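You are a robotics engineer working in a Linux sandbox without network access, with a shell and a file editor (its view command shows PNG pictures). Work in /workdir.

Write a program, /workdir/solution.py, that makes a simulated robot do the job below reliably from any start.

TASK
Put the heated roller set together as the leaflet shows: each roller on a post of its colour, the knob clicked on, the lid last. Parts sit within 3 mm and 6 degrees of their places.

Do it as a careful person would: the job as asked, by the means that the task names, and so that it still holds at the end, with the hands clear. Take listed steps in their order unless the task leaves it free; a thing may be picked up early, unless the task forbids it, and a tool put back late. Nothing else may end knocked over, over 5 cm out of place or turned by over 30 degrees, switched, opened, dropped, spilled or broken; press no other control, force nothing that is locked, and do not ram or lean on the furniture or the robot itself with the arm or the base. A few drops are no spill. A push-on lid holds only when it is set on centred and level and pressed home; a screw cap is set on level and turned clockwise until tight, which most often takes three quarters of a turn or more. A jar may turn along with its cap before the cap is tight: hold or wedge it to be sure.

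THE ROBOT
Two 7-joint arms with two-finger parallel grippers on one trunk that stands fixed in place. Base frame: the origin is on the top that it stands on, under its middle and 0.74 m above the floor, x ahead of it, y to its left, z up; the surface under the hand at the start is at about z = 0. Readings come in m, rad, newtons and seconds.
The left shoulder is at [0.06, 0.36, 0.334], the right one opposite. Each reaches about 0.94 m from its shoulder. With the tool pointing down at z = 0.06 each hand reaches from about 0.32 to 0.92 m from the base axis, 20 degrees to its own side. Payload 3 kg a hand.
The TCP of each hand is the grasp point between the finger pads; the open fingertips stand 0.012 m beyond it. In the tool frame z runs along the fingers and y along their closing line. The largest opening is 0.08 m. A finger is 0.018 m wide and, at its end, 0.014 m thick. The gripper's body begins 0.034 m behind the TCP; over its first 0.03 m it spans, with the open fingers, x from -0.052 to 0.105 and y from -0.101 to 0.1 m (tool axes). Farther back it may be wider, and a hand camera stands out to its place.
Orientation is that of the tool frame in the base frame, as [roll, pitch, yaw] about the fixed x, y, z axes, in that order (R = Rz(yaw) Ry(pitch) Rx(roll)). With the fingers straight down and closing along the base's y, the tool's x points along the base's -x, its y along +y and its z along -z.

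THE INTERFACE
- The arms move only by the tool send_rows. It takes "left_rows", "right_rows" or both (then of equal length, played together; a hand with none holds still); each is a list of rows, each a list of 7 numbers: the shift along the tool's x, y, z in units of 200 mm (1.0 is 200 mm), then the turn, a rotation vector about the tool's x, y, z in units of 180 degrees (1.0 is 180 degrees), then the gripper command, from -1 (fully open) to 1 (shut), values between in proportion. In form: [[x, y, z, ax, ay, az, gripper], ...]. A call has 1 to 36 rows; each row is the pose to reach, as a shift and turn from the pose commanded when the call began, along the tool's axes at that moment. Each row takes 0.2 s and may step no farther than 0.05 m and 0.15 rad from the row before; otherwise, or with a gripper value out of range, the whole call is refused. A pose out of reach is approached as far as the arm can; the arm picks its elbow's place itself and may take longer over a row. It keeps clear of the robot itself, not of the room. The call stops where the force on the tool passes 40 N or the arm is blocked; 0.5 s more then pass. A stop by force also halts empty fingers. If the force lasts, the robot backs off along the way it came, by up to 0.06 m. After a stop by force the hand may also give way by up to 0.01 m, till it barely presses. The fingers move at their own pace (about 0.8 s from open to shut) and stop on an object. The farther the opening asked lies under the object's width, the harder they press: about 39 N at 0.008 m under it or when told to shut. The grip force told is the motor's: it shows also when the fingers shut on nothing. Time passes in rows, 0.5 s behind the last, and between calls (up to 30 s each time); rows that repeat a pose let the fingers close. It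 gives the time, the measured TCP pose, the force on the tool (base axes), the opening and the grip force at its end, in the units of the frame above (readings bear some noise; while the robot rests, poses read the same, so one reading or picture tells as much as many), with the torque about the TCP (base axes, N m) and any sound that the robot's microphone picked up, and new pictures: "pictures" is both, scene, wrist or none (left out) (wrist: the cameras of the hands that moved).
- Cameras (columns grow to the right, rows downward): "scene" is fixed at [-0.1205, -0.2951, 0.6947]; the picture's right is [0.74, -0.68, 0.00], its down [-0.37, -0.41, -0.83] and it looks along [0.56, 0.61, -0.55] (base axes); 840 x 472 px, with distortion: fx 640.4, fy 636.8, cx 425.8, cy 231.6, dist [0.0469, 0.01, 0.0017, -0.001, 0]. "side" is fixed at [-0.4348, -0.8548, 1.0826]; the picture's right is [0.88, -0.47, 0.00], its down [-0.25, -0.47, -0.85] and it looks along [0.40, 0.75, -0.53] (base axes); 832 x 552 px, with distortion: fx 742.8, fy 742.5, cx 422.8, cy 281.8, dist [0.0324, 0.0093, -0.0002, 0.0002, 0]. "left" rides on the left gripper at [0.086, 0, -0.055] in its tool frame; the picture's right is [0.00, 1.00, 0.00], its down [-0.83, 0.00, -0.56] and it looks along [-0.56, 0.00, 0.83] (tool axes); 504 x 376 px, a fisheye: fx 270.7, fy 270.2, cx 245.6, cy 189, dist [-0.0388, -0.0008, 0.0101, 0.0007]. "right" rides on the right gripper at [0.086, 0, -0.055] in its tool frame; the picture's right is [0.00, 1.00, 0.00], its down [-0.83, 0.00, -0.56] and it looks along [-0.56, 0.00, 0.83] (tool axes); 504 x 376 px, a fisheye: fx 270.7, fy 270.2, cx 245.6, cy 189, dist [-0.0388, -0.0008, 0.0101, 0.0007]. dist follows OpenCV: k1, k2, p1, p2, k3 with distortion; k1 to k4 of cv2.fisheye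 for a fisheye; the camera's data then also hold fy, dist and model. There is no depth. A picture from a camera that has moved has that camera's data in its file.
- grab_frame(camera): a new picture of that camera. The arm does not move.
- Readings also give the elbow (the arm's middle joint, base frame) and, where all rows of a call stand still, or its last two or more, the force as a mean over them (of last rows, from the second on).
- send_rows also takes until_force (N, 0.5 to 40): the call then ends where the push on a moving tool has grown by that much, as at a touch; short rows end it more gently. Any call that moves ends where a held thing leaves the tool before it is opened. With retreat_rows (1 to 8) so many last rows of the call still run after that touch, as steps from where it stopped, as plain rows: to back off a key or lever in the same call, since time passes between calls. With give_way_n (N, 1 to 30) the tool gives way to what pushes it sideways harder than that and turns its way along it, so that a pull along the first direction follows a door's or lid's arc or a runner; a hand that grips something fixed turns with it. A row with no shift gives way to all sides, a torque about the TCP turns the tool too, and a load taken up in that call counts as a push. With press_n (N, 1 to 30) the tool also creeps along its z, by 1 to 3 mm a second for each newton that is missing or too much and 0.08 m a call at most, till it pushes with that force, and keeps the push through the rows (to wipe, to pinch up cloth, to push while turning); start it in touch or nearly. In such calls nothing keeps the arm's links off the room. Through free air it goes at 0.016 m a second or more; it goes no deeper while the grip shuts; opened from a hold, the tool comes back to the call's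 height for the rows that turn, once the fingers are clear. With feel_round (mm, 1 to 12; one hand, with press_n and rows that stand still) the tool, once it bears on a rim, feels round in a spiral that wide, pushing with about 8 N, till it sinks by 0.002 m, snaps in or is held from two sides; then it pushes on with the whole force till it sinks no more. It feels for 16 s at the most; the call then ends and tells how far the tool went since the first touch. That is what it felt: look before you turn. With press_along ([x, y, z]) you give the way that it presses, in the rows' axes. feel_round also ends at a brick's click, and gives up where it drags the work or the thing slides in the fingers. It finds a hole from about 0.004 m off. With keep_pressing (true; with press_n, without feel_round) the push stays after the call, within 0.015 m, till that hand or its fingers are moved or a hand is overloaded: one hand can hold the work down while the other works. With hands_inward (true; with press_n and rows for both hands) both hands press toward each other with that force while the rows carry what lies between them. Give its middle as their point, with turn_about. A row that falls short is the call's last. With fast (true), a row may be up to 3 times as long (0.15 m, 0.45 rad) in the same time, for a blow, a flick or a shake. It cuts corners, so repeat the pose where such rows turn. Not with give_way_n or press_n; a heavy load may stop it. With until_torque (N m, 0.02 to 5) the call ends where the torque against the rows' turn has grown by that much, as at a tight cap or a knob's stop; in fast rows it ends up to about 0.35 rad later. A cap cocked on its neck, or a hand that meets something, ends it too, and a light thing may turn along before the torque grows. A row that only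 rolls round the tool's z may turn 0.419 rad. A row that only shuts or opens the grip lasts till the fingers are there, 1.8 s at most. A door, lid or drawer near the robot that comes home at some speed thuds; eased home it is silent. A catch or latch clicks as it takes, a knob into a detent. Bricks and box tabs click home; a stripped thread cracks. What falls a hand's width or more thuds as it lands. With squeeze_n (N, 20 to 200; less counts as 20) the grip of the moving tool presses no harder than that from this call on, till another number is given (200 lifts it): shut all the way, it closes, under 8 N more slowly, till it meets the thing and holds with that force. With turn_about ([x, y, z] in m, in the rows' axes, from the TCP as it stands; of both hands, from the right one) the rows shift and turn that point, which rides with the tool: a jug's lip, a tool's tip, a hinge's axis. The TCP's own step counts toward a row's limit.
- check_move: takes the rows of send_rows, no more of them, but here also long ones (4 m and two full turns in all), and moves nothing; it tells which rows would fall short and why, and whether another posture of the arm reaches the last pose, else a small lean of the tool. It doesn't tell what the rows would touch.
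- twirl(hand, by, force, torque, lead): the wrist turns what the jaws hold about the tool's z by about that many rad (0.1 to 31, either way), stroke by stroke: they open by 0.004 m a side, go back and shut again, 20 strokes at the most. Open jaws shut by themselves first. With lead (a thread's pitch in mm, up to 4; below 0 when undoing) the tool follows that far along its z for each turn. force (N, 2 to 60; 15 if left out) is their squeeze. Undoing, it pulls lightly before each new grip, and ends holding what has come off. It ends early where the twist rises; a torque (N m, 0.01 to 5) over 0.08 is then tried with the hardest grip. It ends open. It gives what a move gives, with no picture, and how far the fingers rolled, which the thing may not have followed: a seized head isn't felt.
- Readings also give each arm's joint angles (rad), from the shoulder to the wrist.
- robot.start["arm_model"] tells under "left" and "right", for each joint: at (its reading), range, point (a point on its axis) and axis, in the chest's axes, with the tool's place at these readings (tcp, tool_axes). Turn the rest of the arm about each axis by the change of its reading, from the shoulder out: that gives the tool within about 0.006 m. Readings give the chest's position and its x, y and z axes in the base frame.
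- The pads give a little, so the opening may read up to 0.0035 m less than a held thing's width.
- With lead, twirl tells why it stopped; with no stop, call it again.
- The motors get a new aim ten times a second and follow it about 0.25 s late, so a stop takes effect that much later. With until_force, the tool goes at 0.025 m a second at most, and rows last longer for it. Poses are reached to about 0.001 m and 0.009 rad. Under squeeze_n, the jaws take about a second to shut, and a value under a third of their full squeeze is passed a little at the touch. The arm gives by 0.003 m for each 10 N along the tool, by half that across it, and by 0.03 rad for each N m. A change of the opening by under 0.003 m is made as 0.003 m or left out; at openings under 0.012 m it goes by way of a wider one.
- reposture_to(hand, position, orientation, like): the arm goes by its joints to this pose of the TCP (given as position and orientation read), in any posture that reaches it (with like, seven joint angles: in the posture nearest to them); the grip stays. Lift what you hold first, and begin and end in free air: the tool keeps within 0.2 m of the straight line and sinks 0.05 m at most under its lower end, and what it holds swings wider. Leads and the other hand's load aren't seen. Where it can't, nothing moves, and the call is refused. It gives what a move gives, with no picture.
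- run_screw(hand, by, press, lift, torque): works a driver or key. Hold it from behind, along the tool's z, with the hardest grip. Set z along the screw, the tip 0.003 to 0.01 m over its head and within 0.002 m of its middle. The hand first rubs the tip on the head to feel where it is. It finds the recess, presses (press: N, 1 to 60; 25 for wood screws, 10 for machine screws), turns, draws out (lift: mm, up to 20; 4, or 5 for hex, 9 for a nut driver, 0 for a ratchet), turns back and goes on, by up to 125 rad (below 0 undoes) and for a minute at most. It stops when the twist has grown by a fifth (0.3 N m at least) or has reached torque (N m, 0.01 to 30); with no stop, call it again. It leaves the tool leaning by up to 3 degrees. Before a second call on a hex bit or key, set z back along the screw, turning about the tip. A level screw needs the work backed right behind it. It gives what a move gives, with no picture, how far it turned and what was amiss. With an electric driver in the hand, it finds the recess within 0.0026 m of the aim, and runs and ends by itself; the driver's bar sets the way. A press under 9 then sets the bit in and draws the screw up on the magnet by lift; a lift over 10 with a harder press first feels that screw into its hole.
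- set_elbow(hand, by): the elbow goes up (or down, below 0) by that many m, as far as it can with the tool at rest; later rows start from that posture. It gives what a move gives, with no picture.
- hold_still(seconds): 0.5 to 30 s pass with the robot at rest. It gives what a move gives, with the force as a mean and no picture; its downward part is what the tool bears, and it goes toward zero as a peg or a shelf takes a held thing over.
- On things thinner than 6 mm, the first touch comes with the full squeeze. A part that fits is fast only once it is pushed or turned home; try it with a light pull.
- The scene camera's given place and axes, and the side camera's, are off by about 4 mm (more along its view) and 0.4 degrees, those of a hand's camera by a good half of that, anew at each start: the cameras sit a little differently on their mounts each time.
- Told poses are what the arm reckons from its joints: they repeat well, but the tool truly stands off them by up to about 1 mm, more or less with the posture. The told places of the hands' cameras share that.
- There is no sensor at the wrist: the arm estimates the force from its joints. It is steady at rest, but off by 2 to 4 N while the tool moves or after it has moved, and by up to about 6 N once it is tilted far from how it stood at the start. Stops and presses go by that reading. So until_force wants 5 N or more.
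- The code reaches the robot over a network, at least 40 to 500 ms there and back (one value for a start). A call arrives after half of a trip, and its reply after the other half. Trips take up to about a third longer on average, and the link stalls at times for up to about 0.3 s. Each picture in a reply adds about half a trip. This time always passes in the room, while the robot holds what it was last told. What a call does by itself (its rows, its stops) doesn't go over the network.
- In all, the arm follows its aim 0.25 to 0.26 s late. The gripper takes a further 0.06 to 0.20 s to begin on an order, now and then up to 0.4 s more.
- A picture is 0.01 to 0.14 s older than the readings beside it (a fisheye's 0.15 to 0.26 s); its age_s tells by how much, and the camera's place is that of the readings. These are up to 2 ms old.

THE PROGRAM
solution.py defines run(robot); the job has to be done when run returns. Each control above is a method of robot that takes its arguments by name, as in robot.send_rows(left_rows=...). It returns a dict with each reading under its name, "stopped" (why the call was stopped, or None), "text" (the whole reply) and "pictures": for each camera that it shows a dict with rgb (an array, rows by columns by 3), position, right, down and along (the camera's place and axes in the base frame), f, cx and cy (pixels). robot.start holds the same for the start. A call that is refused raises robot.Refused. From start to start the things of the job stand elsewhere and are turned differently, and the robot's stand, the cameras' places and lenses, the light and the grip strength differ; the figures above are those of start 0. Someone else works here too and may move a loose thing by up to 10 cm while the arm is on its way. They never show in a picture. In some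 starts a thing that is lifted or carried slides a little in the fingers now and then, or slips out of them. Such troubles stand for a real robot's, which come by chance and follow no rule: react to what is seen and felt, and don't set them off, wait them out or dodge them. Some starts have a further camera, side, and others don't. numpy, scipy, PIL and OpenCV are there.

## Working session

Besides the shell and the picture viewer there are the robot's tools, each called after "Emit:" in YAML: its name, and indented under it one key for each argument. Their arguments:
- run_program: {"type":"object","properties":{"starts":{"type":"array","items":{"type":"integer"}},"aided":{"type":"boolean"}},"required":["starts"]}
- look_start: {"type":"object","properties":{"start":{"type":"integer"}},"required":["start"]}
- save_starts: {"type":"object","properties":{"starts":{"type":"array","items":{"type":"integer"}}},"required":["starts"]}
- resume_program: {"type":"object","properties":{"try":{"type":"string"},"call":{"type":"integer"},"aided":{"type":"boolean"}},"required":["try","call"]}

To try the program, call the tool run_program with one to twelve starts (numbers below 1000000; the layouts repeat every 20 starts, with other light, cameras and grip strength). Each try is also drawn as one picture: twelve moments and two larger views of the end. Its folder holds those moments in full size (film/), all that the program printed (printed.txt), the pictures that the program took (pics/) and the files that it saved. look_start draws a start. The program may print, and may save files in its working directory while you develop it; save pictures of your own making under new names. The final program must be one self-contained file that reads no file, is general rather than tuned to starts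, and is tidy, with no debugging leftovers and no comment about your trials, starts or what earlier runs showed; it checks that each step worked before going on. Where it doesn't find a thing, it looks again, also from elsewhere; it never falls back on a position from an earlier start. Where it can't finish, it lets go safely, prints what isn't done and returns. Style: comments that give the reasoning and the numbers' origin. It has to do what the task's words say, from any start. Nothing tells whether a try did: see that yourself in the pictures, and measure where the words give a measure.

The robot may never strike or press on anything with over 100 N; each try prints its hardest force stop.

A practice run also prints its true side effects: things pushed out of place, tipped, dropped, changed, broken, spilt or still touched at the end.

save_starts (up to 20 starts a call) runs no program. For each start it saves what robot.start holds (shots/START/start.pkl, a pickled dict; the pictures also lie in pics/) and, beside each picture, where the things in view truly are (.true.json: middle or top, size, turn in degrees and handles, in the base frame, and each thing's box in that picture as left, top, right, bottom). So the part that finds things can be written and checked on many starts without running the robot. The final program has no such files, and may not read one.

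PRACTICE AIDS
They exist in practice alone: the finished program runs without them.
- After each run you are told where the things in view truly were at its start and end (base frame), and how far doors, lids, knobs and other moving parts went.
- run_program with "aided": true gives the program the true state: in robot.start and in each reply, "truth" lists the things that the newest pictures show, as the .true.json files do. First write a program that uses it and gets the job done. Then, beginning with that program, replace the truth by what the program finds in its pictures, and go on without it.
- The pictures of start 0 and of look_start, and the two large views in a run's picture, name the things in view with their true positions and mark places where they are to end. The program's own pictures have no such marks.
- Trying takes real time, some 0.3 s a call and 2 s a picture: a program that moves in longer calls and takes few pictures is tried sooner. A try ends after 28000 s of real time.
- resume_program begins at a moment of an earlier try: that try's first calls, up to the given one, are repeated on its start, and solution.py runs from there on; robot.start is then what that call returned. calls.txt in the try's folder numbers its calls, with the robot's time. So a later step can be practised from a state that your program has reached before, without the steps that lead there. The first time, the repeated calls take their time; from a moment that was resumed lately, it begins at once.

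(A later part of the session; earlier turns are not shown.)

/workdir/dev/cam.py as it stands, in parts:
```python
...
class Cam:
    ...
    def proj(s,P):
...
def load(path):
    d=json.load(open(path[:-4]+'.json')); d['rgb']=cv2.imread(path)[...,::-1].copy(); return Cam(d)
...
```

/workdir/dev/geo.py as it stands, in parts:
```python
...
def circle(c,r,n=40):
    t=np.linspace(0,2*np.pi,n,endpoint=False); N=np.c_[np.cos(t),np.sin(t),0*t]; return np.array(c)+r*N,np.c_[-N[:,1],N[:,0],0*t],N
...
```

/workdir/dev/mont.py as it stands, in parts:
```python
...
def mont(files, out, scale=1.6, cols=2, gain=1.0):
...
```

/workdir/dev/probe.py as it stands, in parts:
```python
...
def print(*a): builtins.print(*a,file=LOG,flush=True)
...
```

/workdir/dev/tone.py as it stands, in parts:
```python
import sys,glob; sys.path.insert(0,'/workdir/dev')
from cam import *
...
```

View /workdir/start0/pics/000_scene.png

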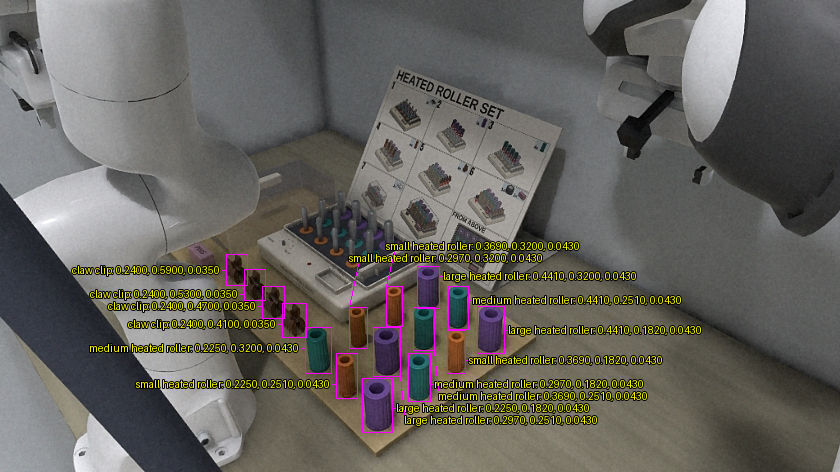

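```bash
cd /workdir; cat dev/mont.py; ls runs/013_start28 runs/013_start28/pics | head -80; cat dev/probe.py; cat start0/pics/000_left.json
```

```text
import sys, cv2, numpy as np
def mont(files, out, scale=1.6, cols=2, gain=1.0):
    ims=[]
    for f in files:
        im=cv2.imread(f) if isinstance(f,str) else f
        im=cv2.resize(im,None,fx=scale,fy=scale,interpolation=cv2.INTER_CUBIC)
        im=np.clip(im.astype(float)*gain,0,255).astype(np.uint8)
        if isinstance(f,str): cv2.putText(im,f.split('/')[-1][:-4],(5,18),0,0.6,(0,255,255),1)
        ims.append(im)
    H=max(i.shape[0] for i in ims); W=max(i.shape[1] for i in ims)
    ims=[cv2.copyMakeBorder(i,0,H-i.shape[0],0,W-i.shape[1],0) for i in ims]
    while len(ims)%cols: ims.append(np.zeros_like(ims[0]))
    cv2.imwrite(out,np.vstack([np.hstack(ims[i:i+cols]) for i in range(0,len(ims),cols)]))
if __name__=='__main__':
    mont(sys.argv[5:], sys.argv[1], float(sys.argv[2]), int(sys.argv[3]), float(sys.argv[4]))
runs/013_start28:
calls.txt
film
film.png
log.txt
pics
printed.txt
solution.py

runs/013_start28/pics:
000_left.json
000_left.png
000_right.json
000_right.png
000_scene.json
000_scene.png
000_side.json
000_side.png
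002_left.json
002_left.png
004_left.json
004_left.png
005_left.json
005_left.png
007_left.json
007_left.png
008_left.json
008_left.png
009_left.json
009_left.png
011_left.json
011_left.png
013_left.json
013_left.png
016_left.json
016_left.png
020_left.json
020_left.png
024_left.json
024_left.png
032_left.json
032_left.png
034_left.json
034_left.png
037_left.json
037_left.png
041_left.json
041_left.png
051_left.json
051_left.png
055_left.json
055_left.png
059_left.json
059_left.png
063_left.json
063_left.png
065_left.json
065_left.png
067_left.json
067_left.png
068_left.json
068_left.png
070_left.json
070_left.png
072_left.json
072_left.png
074_left.json
074_left.png
076_left.json
076_left.png
124_left.json
124_left.png
126_left.json
126_left.png
131_left.json
131_left.png
134_left.json
134_left.png
138_left.json
138_left.png
import numpy as np, cv2, pickle, time
from scipy.spatial.transform import Rotation as Rot

def Rdown(yaw_deg=0.0, lean_deg=0.0, side_deg=0.0):
    """yaw 0: camera toward the robot, looking along +x. lean>0: camera looks more steeply down."""
    return Rot.from_euler('z', yaw_deg, degrees=True).as_matrix() @ np.diag([-1., 1., -1.]) @ Rot.from_euler('y', lean_deg, degrees=True).as_matrix() @ Rot.from_euler('x', side_deg, degrees=True).as_matrix()

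class Arm:
    def __init__(s, robot, hand='left'):
        s.robot, s.hand = robot, hand
        s.last = robot.start
        s.p = np.array(s.last[hand+'_position'], float)
        s.R = Rot.from_euler('xyz', s.last[hand+'_orientation']).as_matrix()
        s.g = -1.0
    def meas(s):
        return np.array(s.last[s.hand+'_position'], float), Rot.from_euler('xyz', s.last[s.hand+'_orientation']).as_matrix()
    def sync(s):
        s.p, s.R = s.meas()
    def rows(s, p, R, g, step=0.045, astep=0.14, hold=0):
        d = s.R.T @ (np.asarray(p) - s.p)
        rv = Rot.from_matrix(s.R.T @ R).as_rotvec()
        n = int(max(1, np.ceil(np.linalg.norm(d)/step), np.ceil(np.linalg.norm(rv)/astep)))
        rows = [list(d*k/n/0.2) + list(rv*k/n/np.pi) + [g] for k in range(1, n+1)]
        return rows + [rows[-1]]*hold
    def go(s, p, R=None, g=None, step=0.045, hold=0, **kw):
        R = s.R if R is None else R
        g = s.g if g is None else g
        rows = s.rows(p, R, g, step, hold=hold)
        s.last = s.robot.send_rows(**{s.hand+'_rows': [[float(x) for x in r] for r in rows]}, **kw)
        s.g = g
        s.p, s.R = np.array(p, float), R
        mp, mR = s.meas()
        print('go', np.round(p,4), 'err', np.round((mp-s.p)*1000,1), np.round(Rot.from_matrix(mR@s.R.T).as_rotvec(degrees=True),2), 'F', s.last[s.hand+'_contact_force'], 'w', s.last[s.hand+'_width'], 'q', s.last[s.hand+'_joint angles'], s.last['stopped'])
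        if s.last['stopped']: print(s.last['text']); s.sync()
        return s.last
    def check(s, p, R):
        d = s.R.T @ (np.asarray(p) - s.p)
        rv = Rot.from_matrix(s.R.T @ R).as_rotvec()
        return s.robot.check_move(**{s.hand+'_rows': [[float(x) for x in list(d/0.2)+list(rv/np.pi)+[s.g]]]})

import builtins
LOG=open('log.txt','w')
def print(*a): builtins.print(*a,file=LOG,flush=True)
def G(w): return float(np.clip(1-2*w/0.08,-1,1))
def run(robot):
    a = Arm(robot); b = Arm(robot, 'right')
    b.go([0.42,-0.40,0.33], Rdown())
    def go(*x,**k):
        r=a.go(*x,**k)
        if 'heard' in r['text']: print('HEARD',r['text'].split('heard')[1])
        if k.get('pictures'): print('PIC',r['clock'])
        return r
    def down(p,f=6,step=.002):
        r=go(p,step=step,until_force=f); a.sync(); print('STOP',f,a.p,r['left_contact_force'],r['stopped'] and r['stopped'][30:90]); return r
    if a.p[1]>0.7: go([0.33,0.66,0.29], Rdown(0,20))
    for p,y,l in (([.40,.48,.26],0,25),([.36,.68,.24],0,25),([.40,.27,.24],0,25),([.42,.10,.22],-20,25),([.43,.50,.16],0,25),([.42,.47,.17],-90,0),([.42,.56,.15],90,10),([.44,.50,.22],0,0)):
        go(p,Rdown(y,l),hold=2,pictures='wrist')
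    R=Rdown(0,-15)
    go([.33,.66,.19],Rdown(0,0),G(.038)); go([.22,.765,.07],R,hold=2,pictures='wrist'); go([.22,.765,.0305],step=.005,until_force=8); go(a.p,g=1)
    go([.22,.765,.14],step=.02,hold=2,pictures='wrist'); go([.30,.69,.15]); go([.328,.575,.14]); go([.328,.575,.085],step=.01,hold=2,pictures='wrist')
    down([.328,.575,.062],6,.001)
    for f in (12,16,20,25,30,35):
        r=down([.328,.575,a.p[2]-.016],f,.001)
        if 'snap' in r['text']: break
    r=go(a.p,pictures='wrist'); go(a.p,g=G(.032)); go(a.p+[0,0,.04],step=.01,hold=2,pictures='wrist'); go([.33,.6,.17],Rdown(0,0),G(.064))
    R=Rdown(0,-10)
    go([.22,.68,.08],R,hold=2,pictures='wrist'); go([.22,.68,.037],step=.005,until_force=8); go(a.p,g=1); go([.22,.68,.17],step=.02,hold=2,pictures='wrist')
    go([.36,.6,.17],Rdown(0,5)); go([.42,.42,.17]); go([.45,.05,.12],R); go([.45,.05,.04],step=.01); down([.45,.05,.02]); go(a.p,g=G(.064)); go([.45,.05,.07],Rdown(0,10),hold=2,pictures='wrist')
    go([.45,.05,.029],step=.005,until_force=8); go(a.p,g=1); go([.45,.05,.15],step=.02,hold=2,pictures='wrist'); go([.40,.35,.15]); go([.328,.4247,.15]); go([.328,.4247,.10],step=.01,hold=2,pictures='wrist'); down([.328,.4247,.075])
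    go(a.p,g=G(.058)); go(a.p+[0,0,.05],step=.01,hold=2,pictures='wrist'); go([.38,.5,.2])
    go([.385,.727,.2],Rdown(0,25),G(.04),hold=2,pictures='wrist'); go([.385,.727,.17],Rdown(90,10),hold=2,pictures='wrist'); go([.385,.727,.17],Rdown(-60,0),hold=2,pictures='wrist'); go([.385,.727,.14],Rdown(0),hold=2,pictures='wrist'); go([.385,.727,.102],step=.005,until_force=8); go(a.p,g=1,pictures='wrist')
    R=Rdown(-90)
    go([.385,.727,.22],step=.02,hold=2,pictures='wrist'); go([.40,.60,.22],R,step=.03); go([.424,.495,.21],step=.02,hold=2,pictures='wrist'); go([.424,.495,.16],step=.005,until_force=8)
    best=None
    for dx,dy in [(0,0),(2,0),(-2,0),(0,2),(0,-2),(4,0),(0,4),(0,-4),(-4,0)]:
        p=np.array([.424+dx/1000,.495+dy/1000,.158])
        go([a.p[0],a.p[1],.158],step=.005); go(p,R)
        r=go([p[0],p[1],.136],step=.002,until_force=6); a.sync(); print('PROBE',dx,dy,a.p,r['left_contact_force'])
        if best is None or a.p[2]<best[2]: best=a.p.copy()
    go([a.p[0],a.p[1],.158],step=.005); go([best[0],best[1],.158],R); go(best+[0,0,.0015],step=.002,until_force=6)
    c=best+[0,0,.0015]
    for d in ([1,0,0],[-1,0,0],[0,1,0],[0,-1,0]):
        r=go(c+np.array(d)*.006,R,step=.0005,until_force=5); a.sync(); print('WALL',d,a.p,r['left_contact_force'],bool(r['stopped'])); go(c,R,step=.002)
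    go(c-[0,0,.008],step=.002,until_force=6); a.sync(); print('PROBE end',a.p)
    go(a.p,pictures='wrist'); go(a.p,g=G(.03)); go(a.p+[0,0,.05],step=.01,hold=2,pictures='wrist')
    go(a.p,g=-1)
    for p,y,l in (([.40,.45,.22],0,10),([.42,.46,.2],90,0),([.36,.50,.17],0,-10),([.42,.62,.18],-90,-15)):
        go([a.p[0],a.p[1],.22]); go([p[0],p[1],.22],Rdown(y,l)); go(p,hold=2,pictures='wrist')
{"position": [-0.0172, 0.7804, 0.3691], "right": [-0.0014, 1.0, -0.0001], "down": [0.8274, 0.0012, 0.5617], "along": [0.5617, 0.0007, -0.8274], "f": 270.7, "cx": 245.6, "cy": 189.0, "fy": 270.2, "dist": [-0.0388, -0.0008, 0.0101, 0.0007], "model": "fisheye", "age_s": 0.237}
```

```bash
cd /workdir; D=runs/013_start28/pics; python3 dev/mont.py tmp/m1.png 1.0 4 1.3 $D/002_left.png $D/004_left.png $D/005_left.png $D/007_left.png $D/008_left.png $D/009_left.png $D/011_left.png $D/013_left.png $D/016_left.png $D/020_left.png $D/024_left.png $D/034_left.png $D/037_left.png $D/041_left.png $D/051_left.png $D/055_left.png
```

```text
(no output)
```

View /workdir/tmp/m1.png

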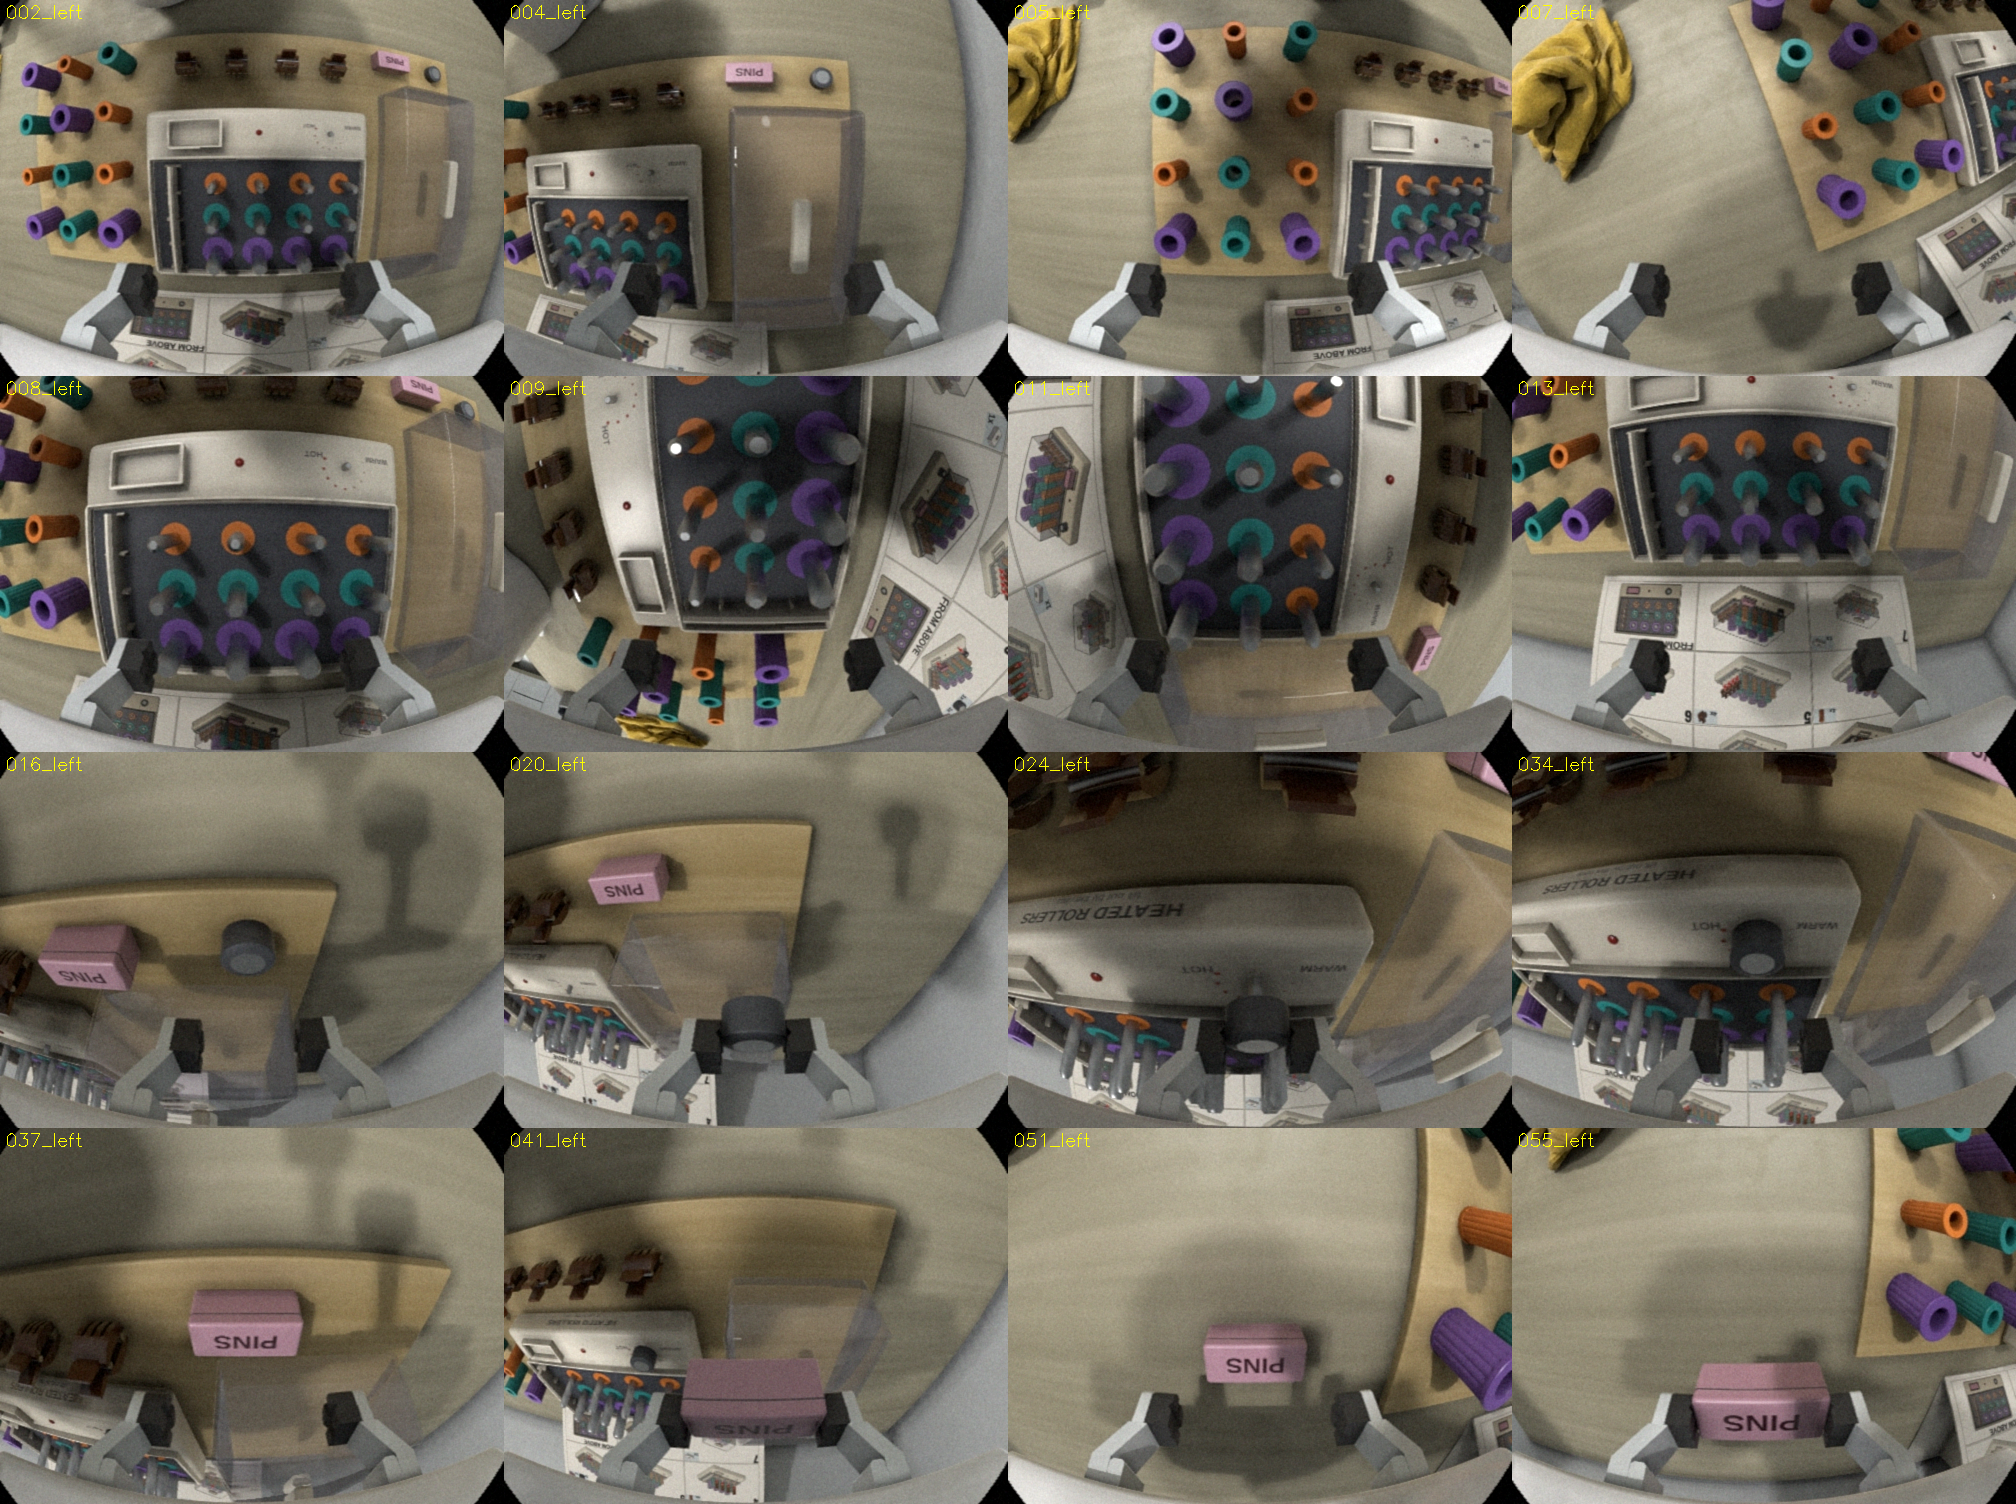

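```bash
cd /workdir; ls runs/008_start6/pics/*.png | tr '\n' ' '; echo; ls runs/010_start22/pics/*left.png | sed 's/.*\///' | tr '\n' ' '; echo; ls runs/010_start27/pics/*left.png | sed 's/.*\///' | tr '\n' ' '; cat dev/stat.py | sed -n 45,200p
```

```text
runs/008_start6/pics/150_left.png runs/008_start6/pics/165_left.png runs/008_start6/pics/169_left.png runs/008_start6/pics/171_left.png runs/008_start6/pics/171_scene.png runs/008_start6/pics/173_left.png runs/008_start6/pics/173_scene.png runs/008_start6/pics/175_left.png runs/008_start6/pics/175_scene.png runs/008_start6/pics/178_left.png runs/008_start6/pics/181_left.png runs/008_start6/pics/184_left.png runs/008_start6/pics/184_scene.png runs/008_start6/pics/186_left.png runs/008_start6/pics/186_scene.png runs/008_start6/pics/188_left.png runs/008_start6/pics/188_scene.png 
000_left.png 006_left.png 010_left.png 013_left.png 018_left.png 022_left.png 027_left.png 030_left.png 035_left.png 039_left.png 043_left.png 046_left.png 051_left.png 055_left.png 060_left.png 063_left.png 068_left.png 072_left.png 076_left.png 079_left.png 084_left.png 088_left.png 092_left.png 095_left.png 100_left.png 104_left.png 108_left.png 111_left.png 115_left.png 119_left.png 123_left.png 126_left.png 129_left.png 133_left.png 137_left.png 140_left.png 144_left.png 148_left.png 152_left.png 155_left.png 159_left.png 163_left.png 167_left.png 169_left.png 174_left.png 177_left.png 181_left.png 184_left.png 188_left.png 192_left.png 196_left.png 198_left.png 202_left.png 205_left.png 209_left.png 211_left.png 216_left.png 219_left.png 224_left.png 226_left.png 229_left.png 233_left.png 237_left.png 239_left.png 243_left.png 247_left.png 251_left.png 253_left.png 257_left.png 260_left.png 261_left.png 265_left.png 267_left.png 271_left.png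 274_left.png 278_left.png 280_left.png 284_left.png 290_left.png 294_left.png 296_left.png 301_left.png 307_left.png 310_left.png 312_left.png 318_left.png 324_left.png 327_left.png 330_left.png 
000_left.png 007_left.png 009_left.png 014_left.png 017_left.png 022_left.png 030_left.png 035_left.png 038_left.png 043_left.png 047_left.png 051_left.png 054_left.png 059_left.png 063_left.png 068_left.png 071_left.png 076_left.png 080_left.png 084_left.png 087_left.png 092_left.png 096_left.png 100_left.png 103_left.png 108_left.png 111_left.png 116_left.png 118_left.png 123_left.png 127_left.png 131_left.png 134_left.png 137_left.png 141_left.png 145_left.png 147_left.png 152_left.png 155_left.png 160_left.png 162_left.png 167_left.png 170_left.png 174_left.png 177_left.png 181_left.png 185_left.png 189_left.png 191_left.png 196_left.png 199_left.png 203_left.png 206_left.png 209_left.png 212_left.png 216_left.png 219_left.png 223_left.png 226_left.png 231_left.png 233_left.png 237_left.png 241_left.png 245_left.png 247_left.png 251_left.png 254_left.png 258_left.png 260_left.png 264_left.png 267_left.png 271_left.png 273_left.png 276_left.png 280_left.png 282_left.png 286_left.png 293_left.png 294_left.png 298_left.png 300_left.png 304_left.png 310_left.png 313_left.png 315_left.png 320_left.png 326_left.png 329_left.png 332_left.png def reach(p,R):
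    z=R[:,2]; v=np.array([.06,.36,.334])-(p-0.207*z); ax=v@z
    return np.hypot(ax,np.linalg.norm(v-ax*z)-0.088)
class Lost(Exception): pass
def run(robot):
    a = Arm(robot); b = Arm(robot, 'right')
    b.go([0.45,-0.25,0.30], Rdown())
    def go(*x,**k):
        r=a.go(*x,**k)
        if np.linalg.norm(a.meas()[0]-a.p)>0.004 and not k.get('press_n'):
            print('SHORT', r['text'].split('chest axes')[1]); a.sync()
        if 'heard' in r['text']: print('HEARD',r['text'].split('heard')[1])
        if r['stopped'] and 'left the tool' in r['stopped']: raise Lost
        return r
    def near(r,name,p):
        T=[t for t in r.get('truth',[]) if t['name'].startswith(name)]
        if not T: return None
        if name not in('large','medium','small','claw'): print('TRUTH',T)
        return min(T,key=lambda t:np.linalg.norm(np.array(t['centre'])-p))
    def minlean(p,yaw):
        for lean in range(0,50,5):
            if min(reach(p+[0,0,h],Rdown(yaw,lean)) for h in (0,.04,.08,.12))>0.222: break
        return lean
    n=[0]
    def move(name,p,dz,w,yaw,lean,q,yaw2,zc=0.19,hover=.058,press=None):
        """p: TCP at pick, dz: TCP above the part's middle"""
        p=np.array(p,float); q=np.array(q,float); n[0]+=1
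        print('=====',n[0],name,p,q)
        J=a.last['left_joint angles']
        if abs(J[2])>0.9 or abs(J[4])>0.9 or name in('knob','pin','lid'):
            go([a.p[0],a.p[1],.2]); go([.40,.45,.24],Rdown(15))
            t0=a.last['clock']; J=a.last['left_joint angles']
            a.last=robot.reposture_to(hand='left',position=[.40,.45,.24],orientation=list(Rot.from_matrix(Rdown(15)).as_euler('xyz')),like=[-.26,-.5,0,2.75,0,.85,0.]); a.sync()
            print('REPOSTURE',J,a.last['left_joint angles'],a.last['clock']-t0,a.p,a.last['stopped'])
        for it in range(3):
            y=np.degrees(np.arctan2(p[1]-.36,p[0]-.06)) if yaw is None else yaw
            l=minlean(p,y) if lean is None else lean
            R=Rdown(y,l)
            if it==0: go([a.p[0],a.p[1],zc]); go([p[0],p[1],zc],R,G(w+0.012))
            r=go(p+[0,0,.04],R,hold=1,pictures='wrist')
            t=near(r,name,p-[0,0,dz])
            if t is None: break
            d=np.array(t['centre'])-p; p[:2]=t['centre'][:2]
            if np.linalg.norm(d[:2])<0.004: go(p+[0,0,.04]); break
            print('EVENT moved',n[0],name,np.round(d[:2]*1000),t['centre'],t['tilt'],t['yaw'])
        go(p,step=0.015); r=go(p,g=1.0)
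        print('grip',n[0],name,'lean',l,'width',r['left_width'],r['left_grasp_force'])
        def held(r,tag):
            t=near(r,name,a.meas()[0]-[0,0,dz])
            if t is None: return
            d=(np.array(t['centre'])-a.meas()[0]+[0,0,dz])*1000
            print('EVENT slide' if np.abs(d).max()>2.2 or t['tilt']>2 else 'held',tag,n[0],name,np.round(d,1),t['tilt'],r['left_width'])
        try:
            tag='lift'; held(go([p[0],p[1],zc],step=0.02,pictures='wrist'),'lift')
            tag='carry'; go([q[0],q[1],zc],Rdown(y if yaw2 is None else yaw2,l),step=0.03)
            tag='down'; held(go(q+[0,0,hover],step=0.02,hold=1,pictures='wrist'),'hover')
            if hover>.031: go(q+[0,0,.012],step=0.005,until_force=8)
            if not a.last['stopped']: go(q-[0,0,.004],step=0.002,until_force=6)
            print('stop',n[0],name,np.round((a.meas()[0]-q)*1000,1)); a.sync()
            if a.p[2]-q[2]>.006 and a.p[2]-q[2]<.03:
                go([a.p[0],a.p[1],q[2]-.004],step=0.002,until_force=6); print('again',n[0],name,np.round((a.meas()[0]-q)*1000,1)); a.sync()
            if press:
                go(a.p,hold=10,press_n=press,press_along=list(a.R.T@[0,0,-1])); print('pressed',np.round((a.meas()[0]-q)*1000,1)); a.sync()
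        except Lost:
            r=go(a.p,g=-1,pictures='both'); t=near(r,name,a.p-[0,0,.12])
            print('EVENT slip',tag,n[0],name,'from',p,'hand',a.p,t and (t['centre'],t['tilt'],t['yaw']))
            print('ALL',[(t['name'][:5],t['centre'],t['tilt']) for t in r['truth'] if t['tilt']>3])
            return False
        go(a.p,g=G(a.last['left_width']+0.005))
        r=go(a.p+[0,0,0.05],step=0.02,pictures='wrist')
        t=near(r,name,q-[0,0,dz]); print('placed',n[0],name,t and (t['centre'],t['tilt'],t['yaw']))
        return True
    if a.p[1]>0.7: go([0.36,0.62,0.30], Rdown())
    go([0.40,0.42,0.25], Rdown())
    jobs=[('large',.036,.465,45,[(.441,.32),(.441,.182),(.297,.251),(.225,.182)]),('medium',.030,.422,38,[(.369,.251),(.441,.251),(.297,.182),(.225,.32)]),('small',.024,.384,0,[(.369,.32),(.369,.182),(.297,.32),(.225,.251)])]
    for name,w,px,yaw2,L in jobs:
        for k,xy in enumerate(L):
            if xy in ((.225,.32),(.225,.251)):
                if not move(name,[*xy,.069],.026,w,-35,None,[.43,.25,.069],-20,hover=.02): continue
                xy=(.43,.25)
            move(name,[*xy,.069],.026,w,None,None,[px,.588-.047*k,.109],yaw2)
    for y,bx in ((.59,.469),(.53,.439),(.47,.409),(.41,.379)):
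        if y<.5:
            if not move('claw',[.24,y,.058],.023,.02,90,None,[.40,.24,.058],0,zc=.17,hover=.02): continue
            move('claw',[.40,.24,.058],.023,.02,0,0,[bx,.3995,.098],0,zc=.17,hover=.03)
        else: move('claw',[.24,y,.058],.023,.02,90,None,[bx,.3995,.098],0,zc=.17,hover=.03)
    move('knob',[.22,.765,.024],0,.026,0,-15,[.328,.575,.064],0,hover=.02,press=30)
    if move('pin',[.22,.68,.035],.01,.052,0,-10,[.40,.24,.035],0,hover=.02):
        move('pin',[.40,.24,.039],.014,.052,0,10,[.328,.4247,.079],0,hover=.02)
    move('lid',[.385,.727,.099],0,.02,0,0,[.424,.495,.139],-90,zc=.23,hover=.075)
    r=go([.40,.45,.26],Rdown(0,10),pictures='both'); print('TRUTH',[t['name'] for t in r['truth']])
```

```bash
cd /workdir; D=runs/010_start22/pics; python3 dev/mont.py tmp/m1.png 1.3 3 1.6 $D/229_left.png $D/233_left.png $D/237_left.png $D/239_left.png $D/243_left.png $D/247_left.png $D/257_left.png $D/261_left.png $D/265_left.png $D/267_left.png $D/271_left.png $D/280_left.png
```

```text
(no output)
```

View /workdir/tmp/m1.png

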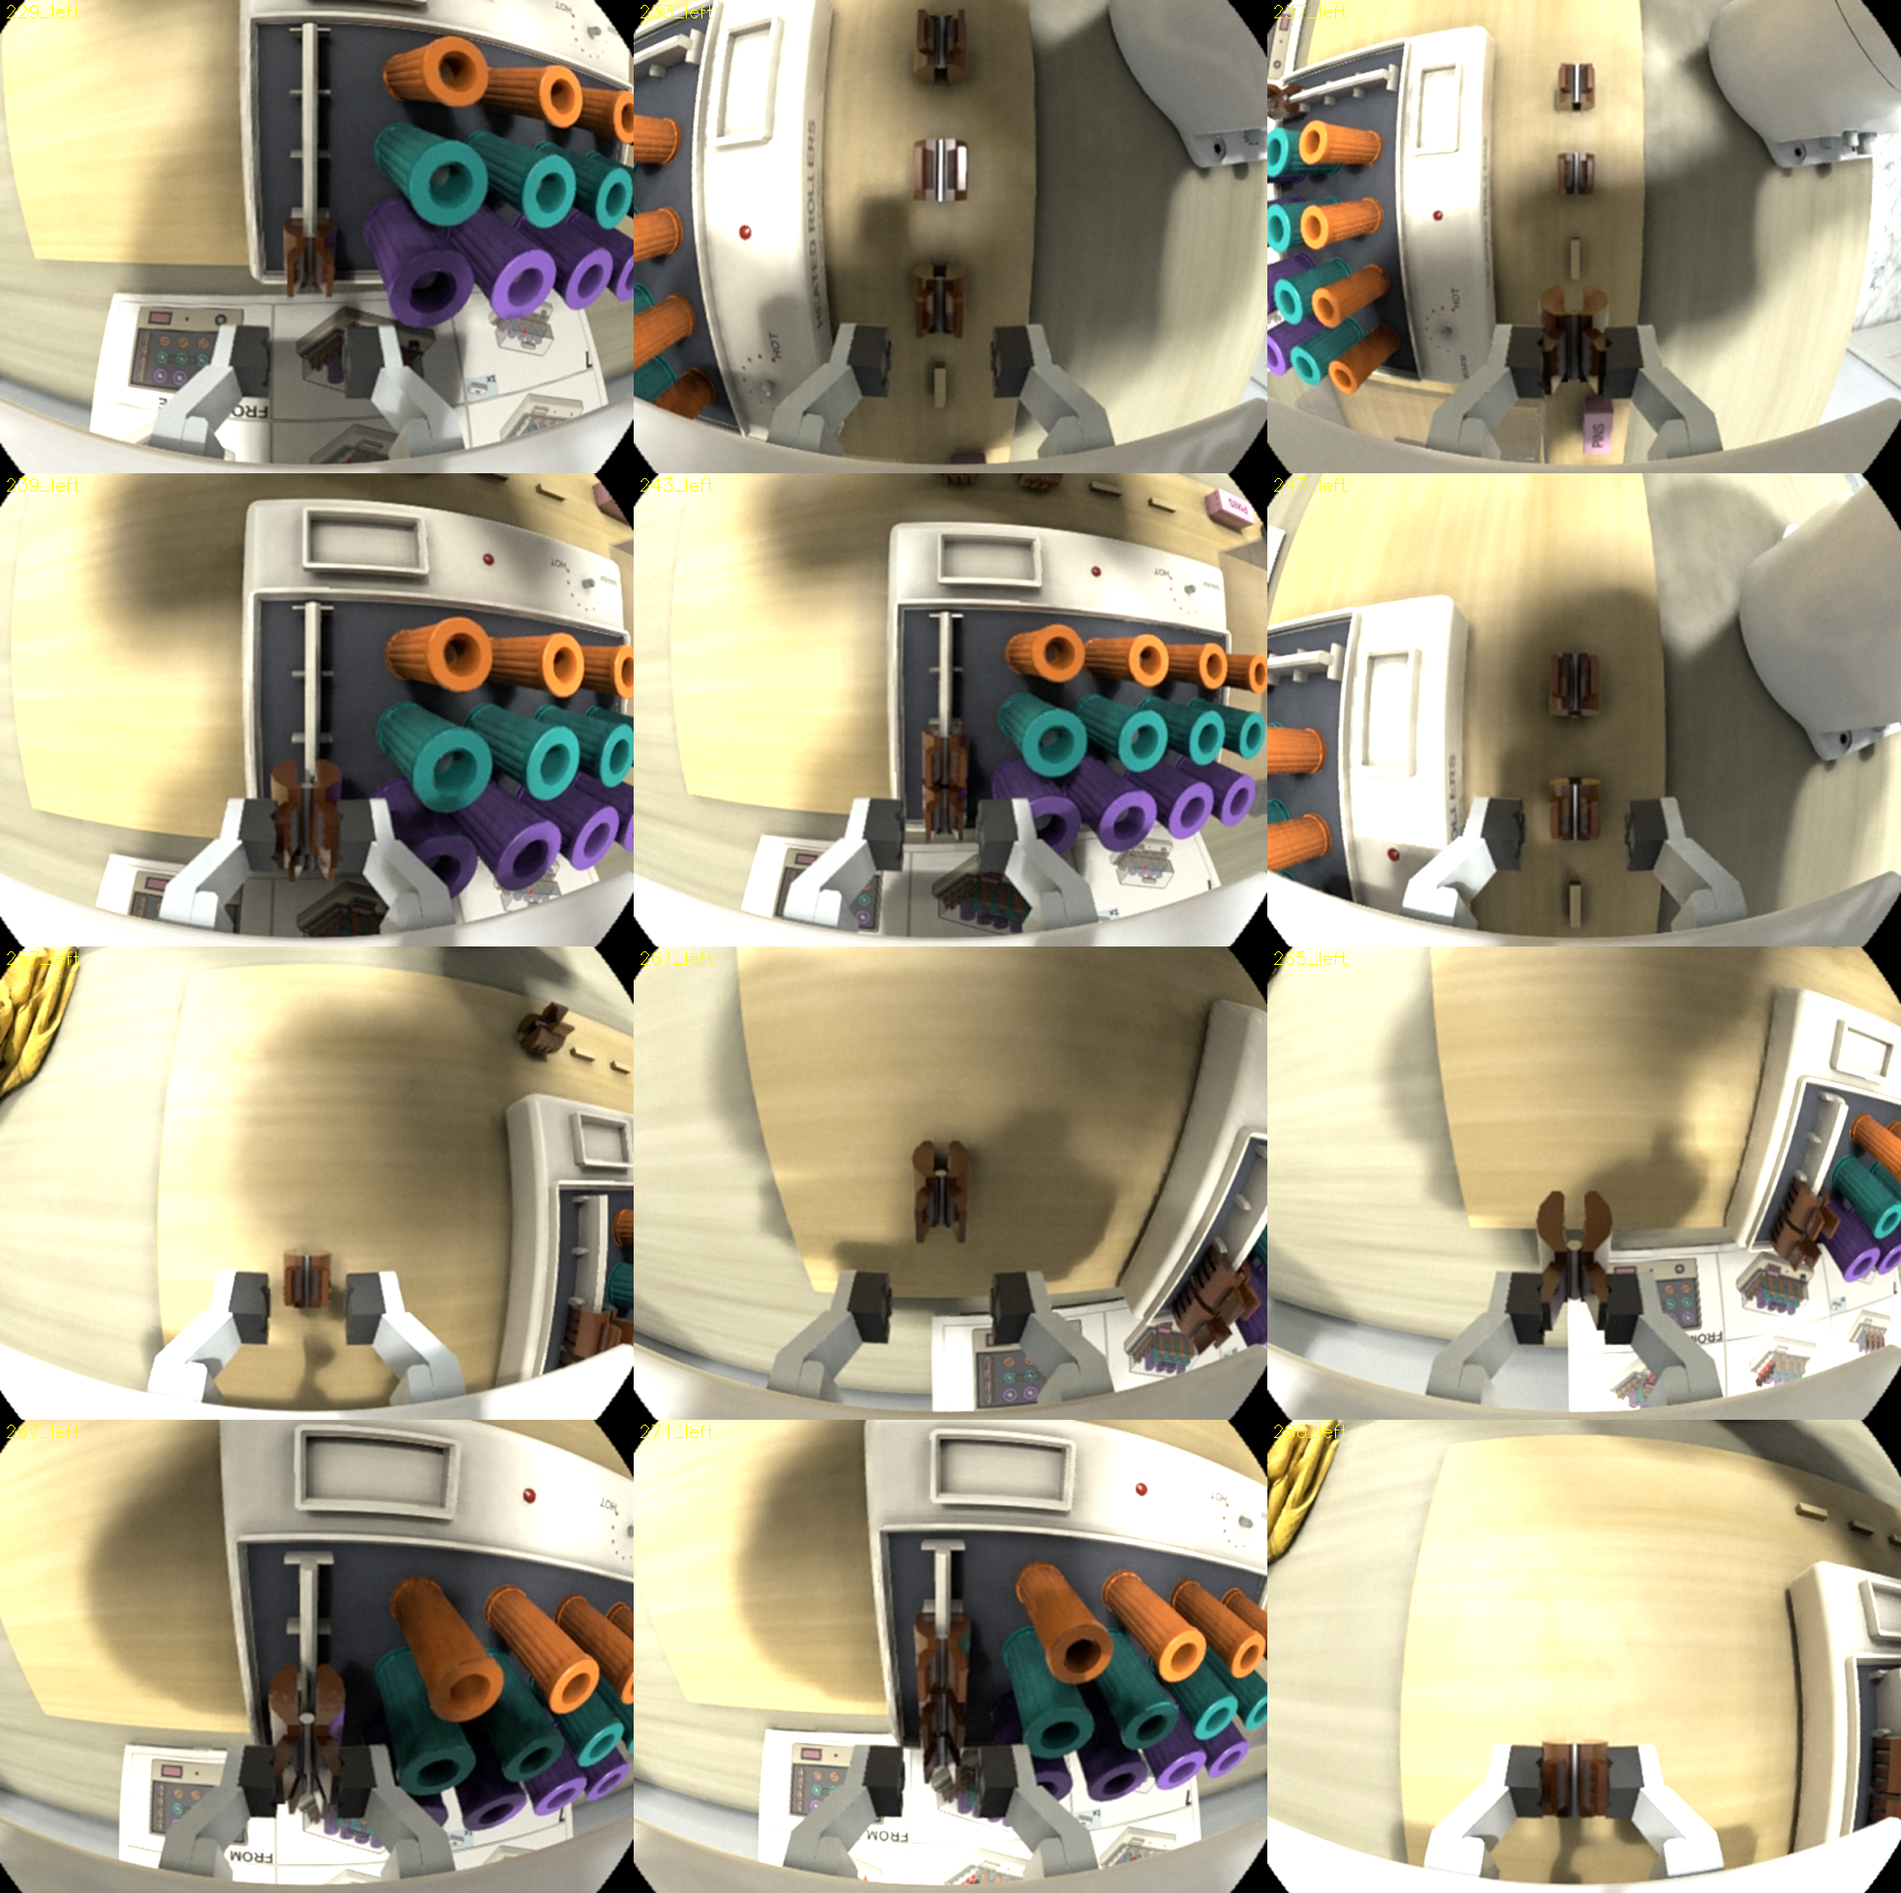

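```bash
cd /workdir; cat > dev/rect.py <<'EOF'
import sys; sys.path.insert(0,'/workdir/dev')
from cam import *
def tool_of(c):
    Rc=np.array([[0,1,0],[-.8274,0,-.5617],[-.5617,0,.8274]]).T
    R=c.R@Rc.T; return c.p-R@np.array([.086,0,-.055]),R
def plane(c,o,u,v,ur,vr,res=0.1,gain=2.0,grid=5):
    us=np.arange(ur[0],ur[1],res); vs=np.arange(vr[1],vr[0],-res)
    P=np.array(o)+us[None,:,None]*1e-3*np.array(u)+vs[:,None,None]*1e-3*np.array(v)
    uv=c.proj(P).astype(np.float32)
    im=np.clip(cv2.remap(c.rgb[...,::-1].copy(),uv[...,0],uv[...,1],cv2.INTER_CUBIC)*float(gain),0,255).astype(np.uint8)
    for a in range(int(np.ceil(ur[0]/grid))*grid,ur[1],grid):
        x=int((a-ur[0])/res); cv2.putText(im,str(a),(x-8,12),0,.4,(0,255,255),1)
        for b in range(int(np.ceil(vr[0]/grid))*grid,vr[1],grid):
            y=int((vr[1]-b)/res); cv2.circle(im,(x,y),1,(0,255,255),-1); cv2.putText(im,str(b),(0,y+4),0,.4,(0,255,255),1)
    return im
EOF
python3 - <<'EOF'
import sys; sys.path.insert(0,'/workdir/dev')
from rect import *
from mont import mont
ims=[]
for f in ['010_start22/pics/265','010_start22/pics/290','008_start6/pics/181']:
    c=load('/workdir/runs/%s_left.png'%f); p,R=tool_of(c); print(p,R[:,2])
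    ims.append(plane(c,p+R@[.013,0,.046],R[:,1],-R[:,2],(-22,22),(-8,55),res=.09))
# side views of standing clips
c=load('/workdir/runs/013_start28/pics/037_left.png')
ims.append(plane(c,[.24,.59,.012],[0,1,0],[0,0,1],(-22,22),(-8,55),res=.09))
mont(ims,'/workdir/tmp/m1.png',1,4)
EOF
```

```text
[0.40225227 0.23815511 0.17021624] [-9.42013499e-04 -1.06944555e-03 -1.00004781e+00]
[0.40012077 0.24112565 0.0983116 ] [-0.00332253 -0.00478458 -1.00003186]
[0.23734494 0.5295857  0.17022179] [ 0.00475878 -0.42069526 -0.90724335]
```

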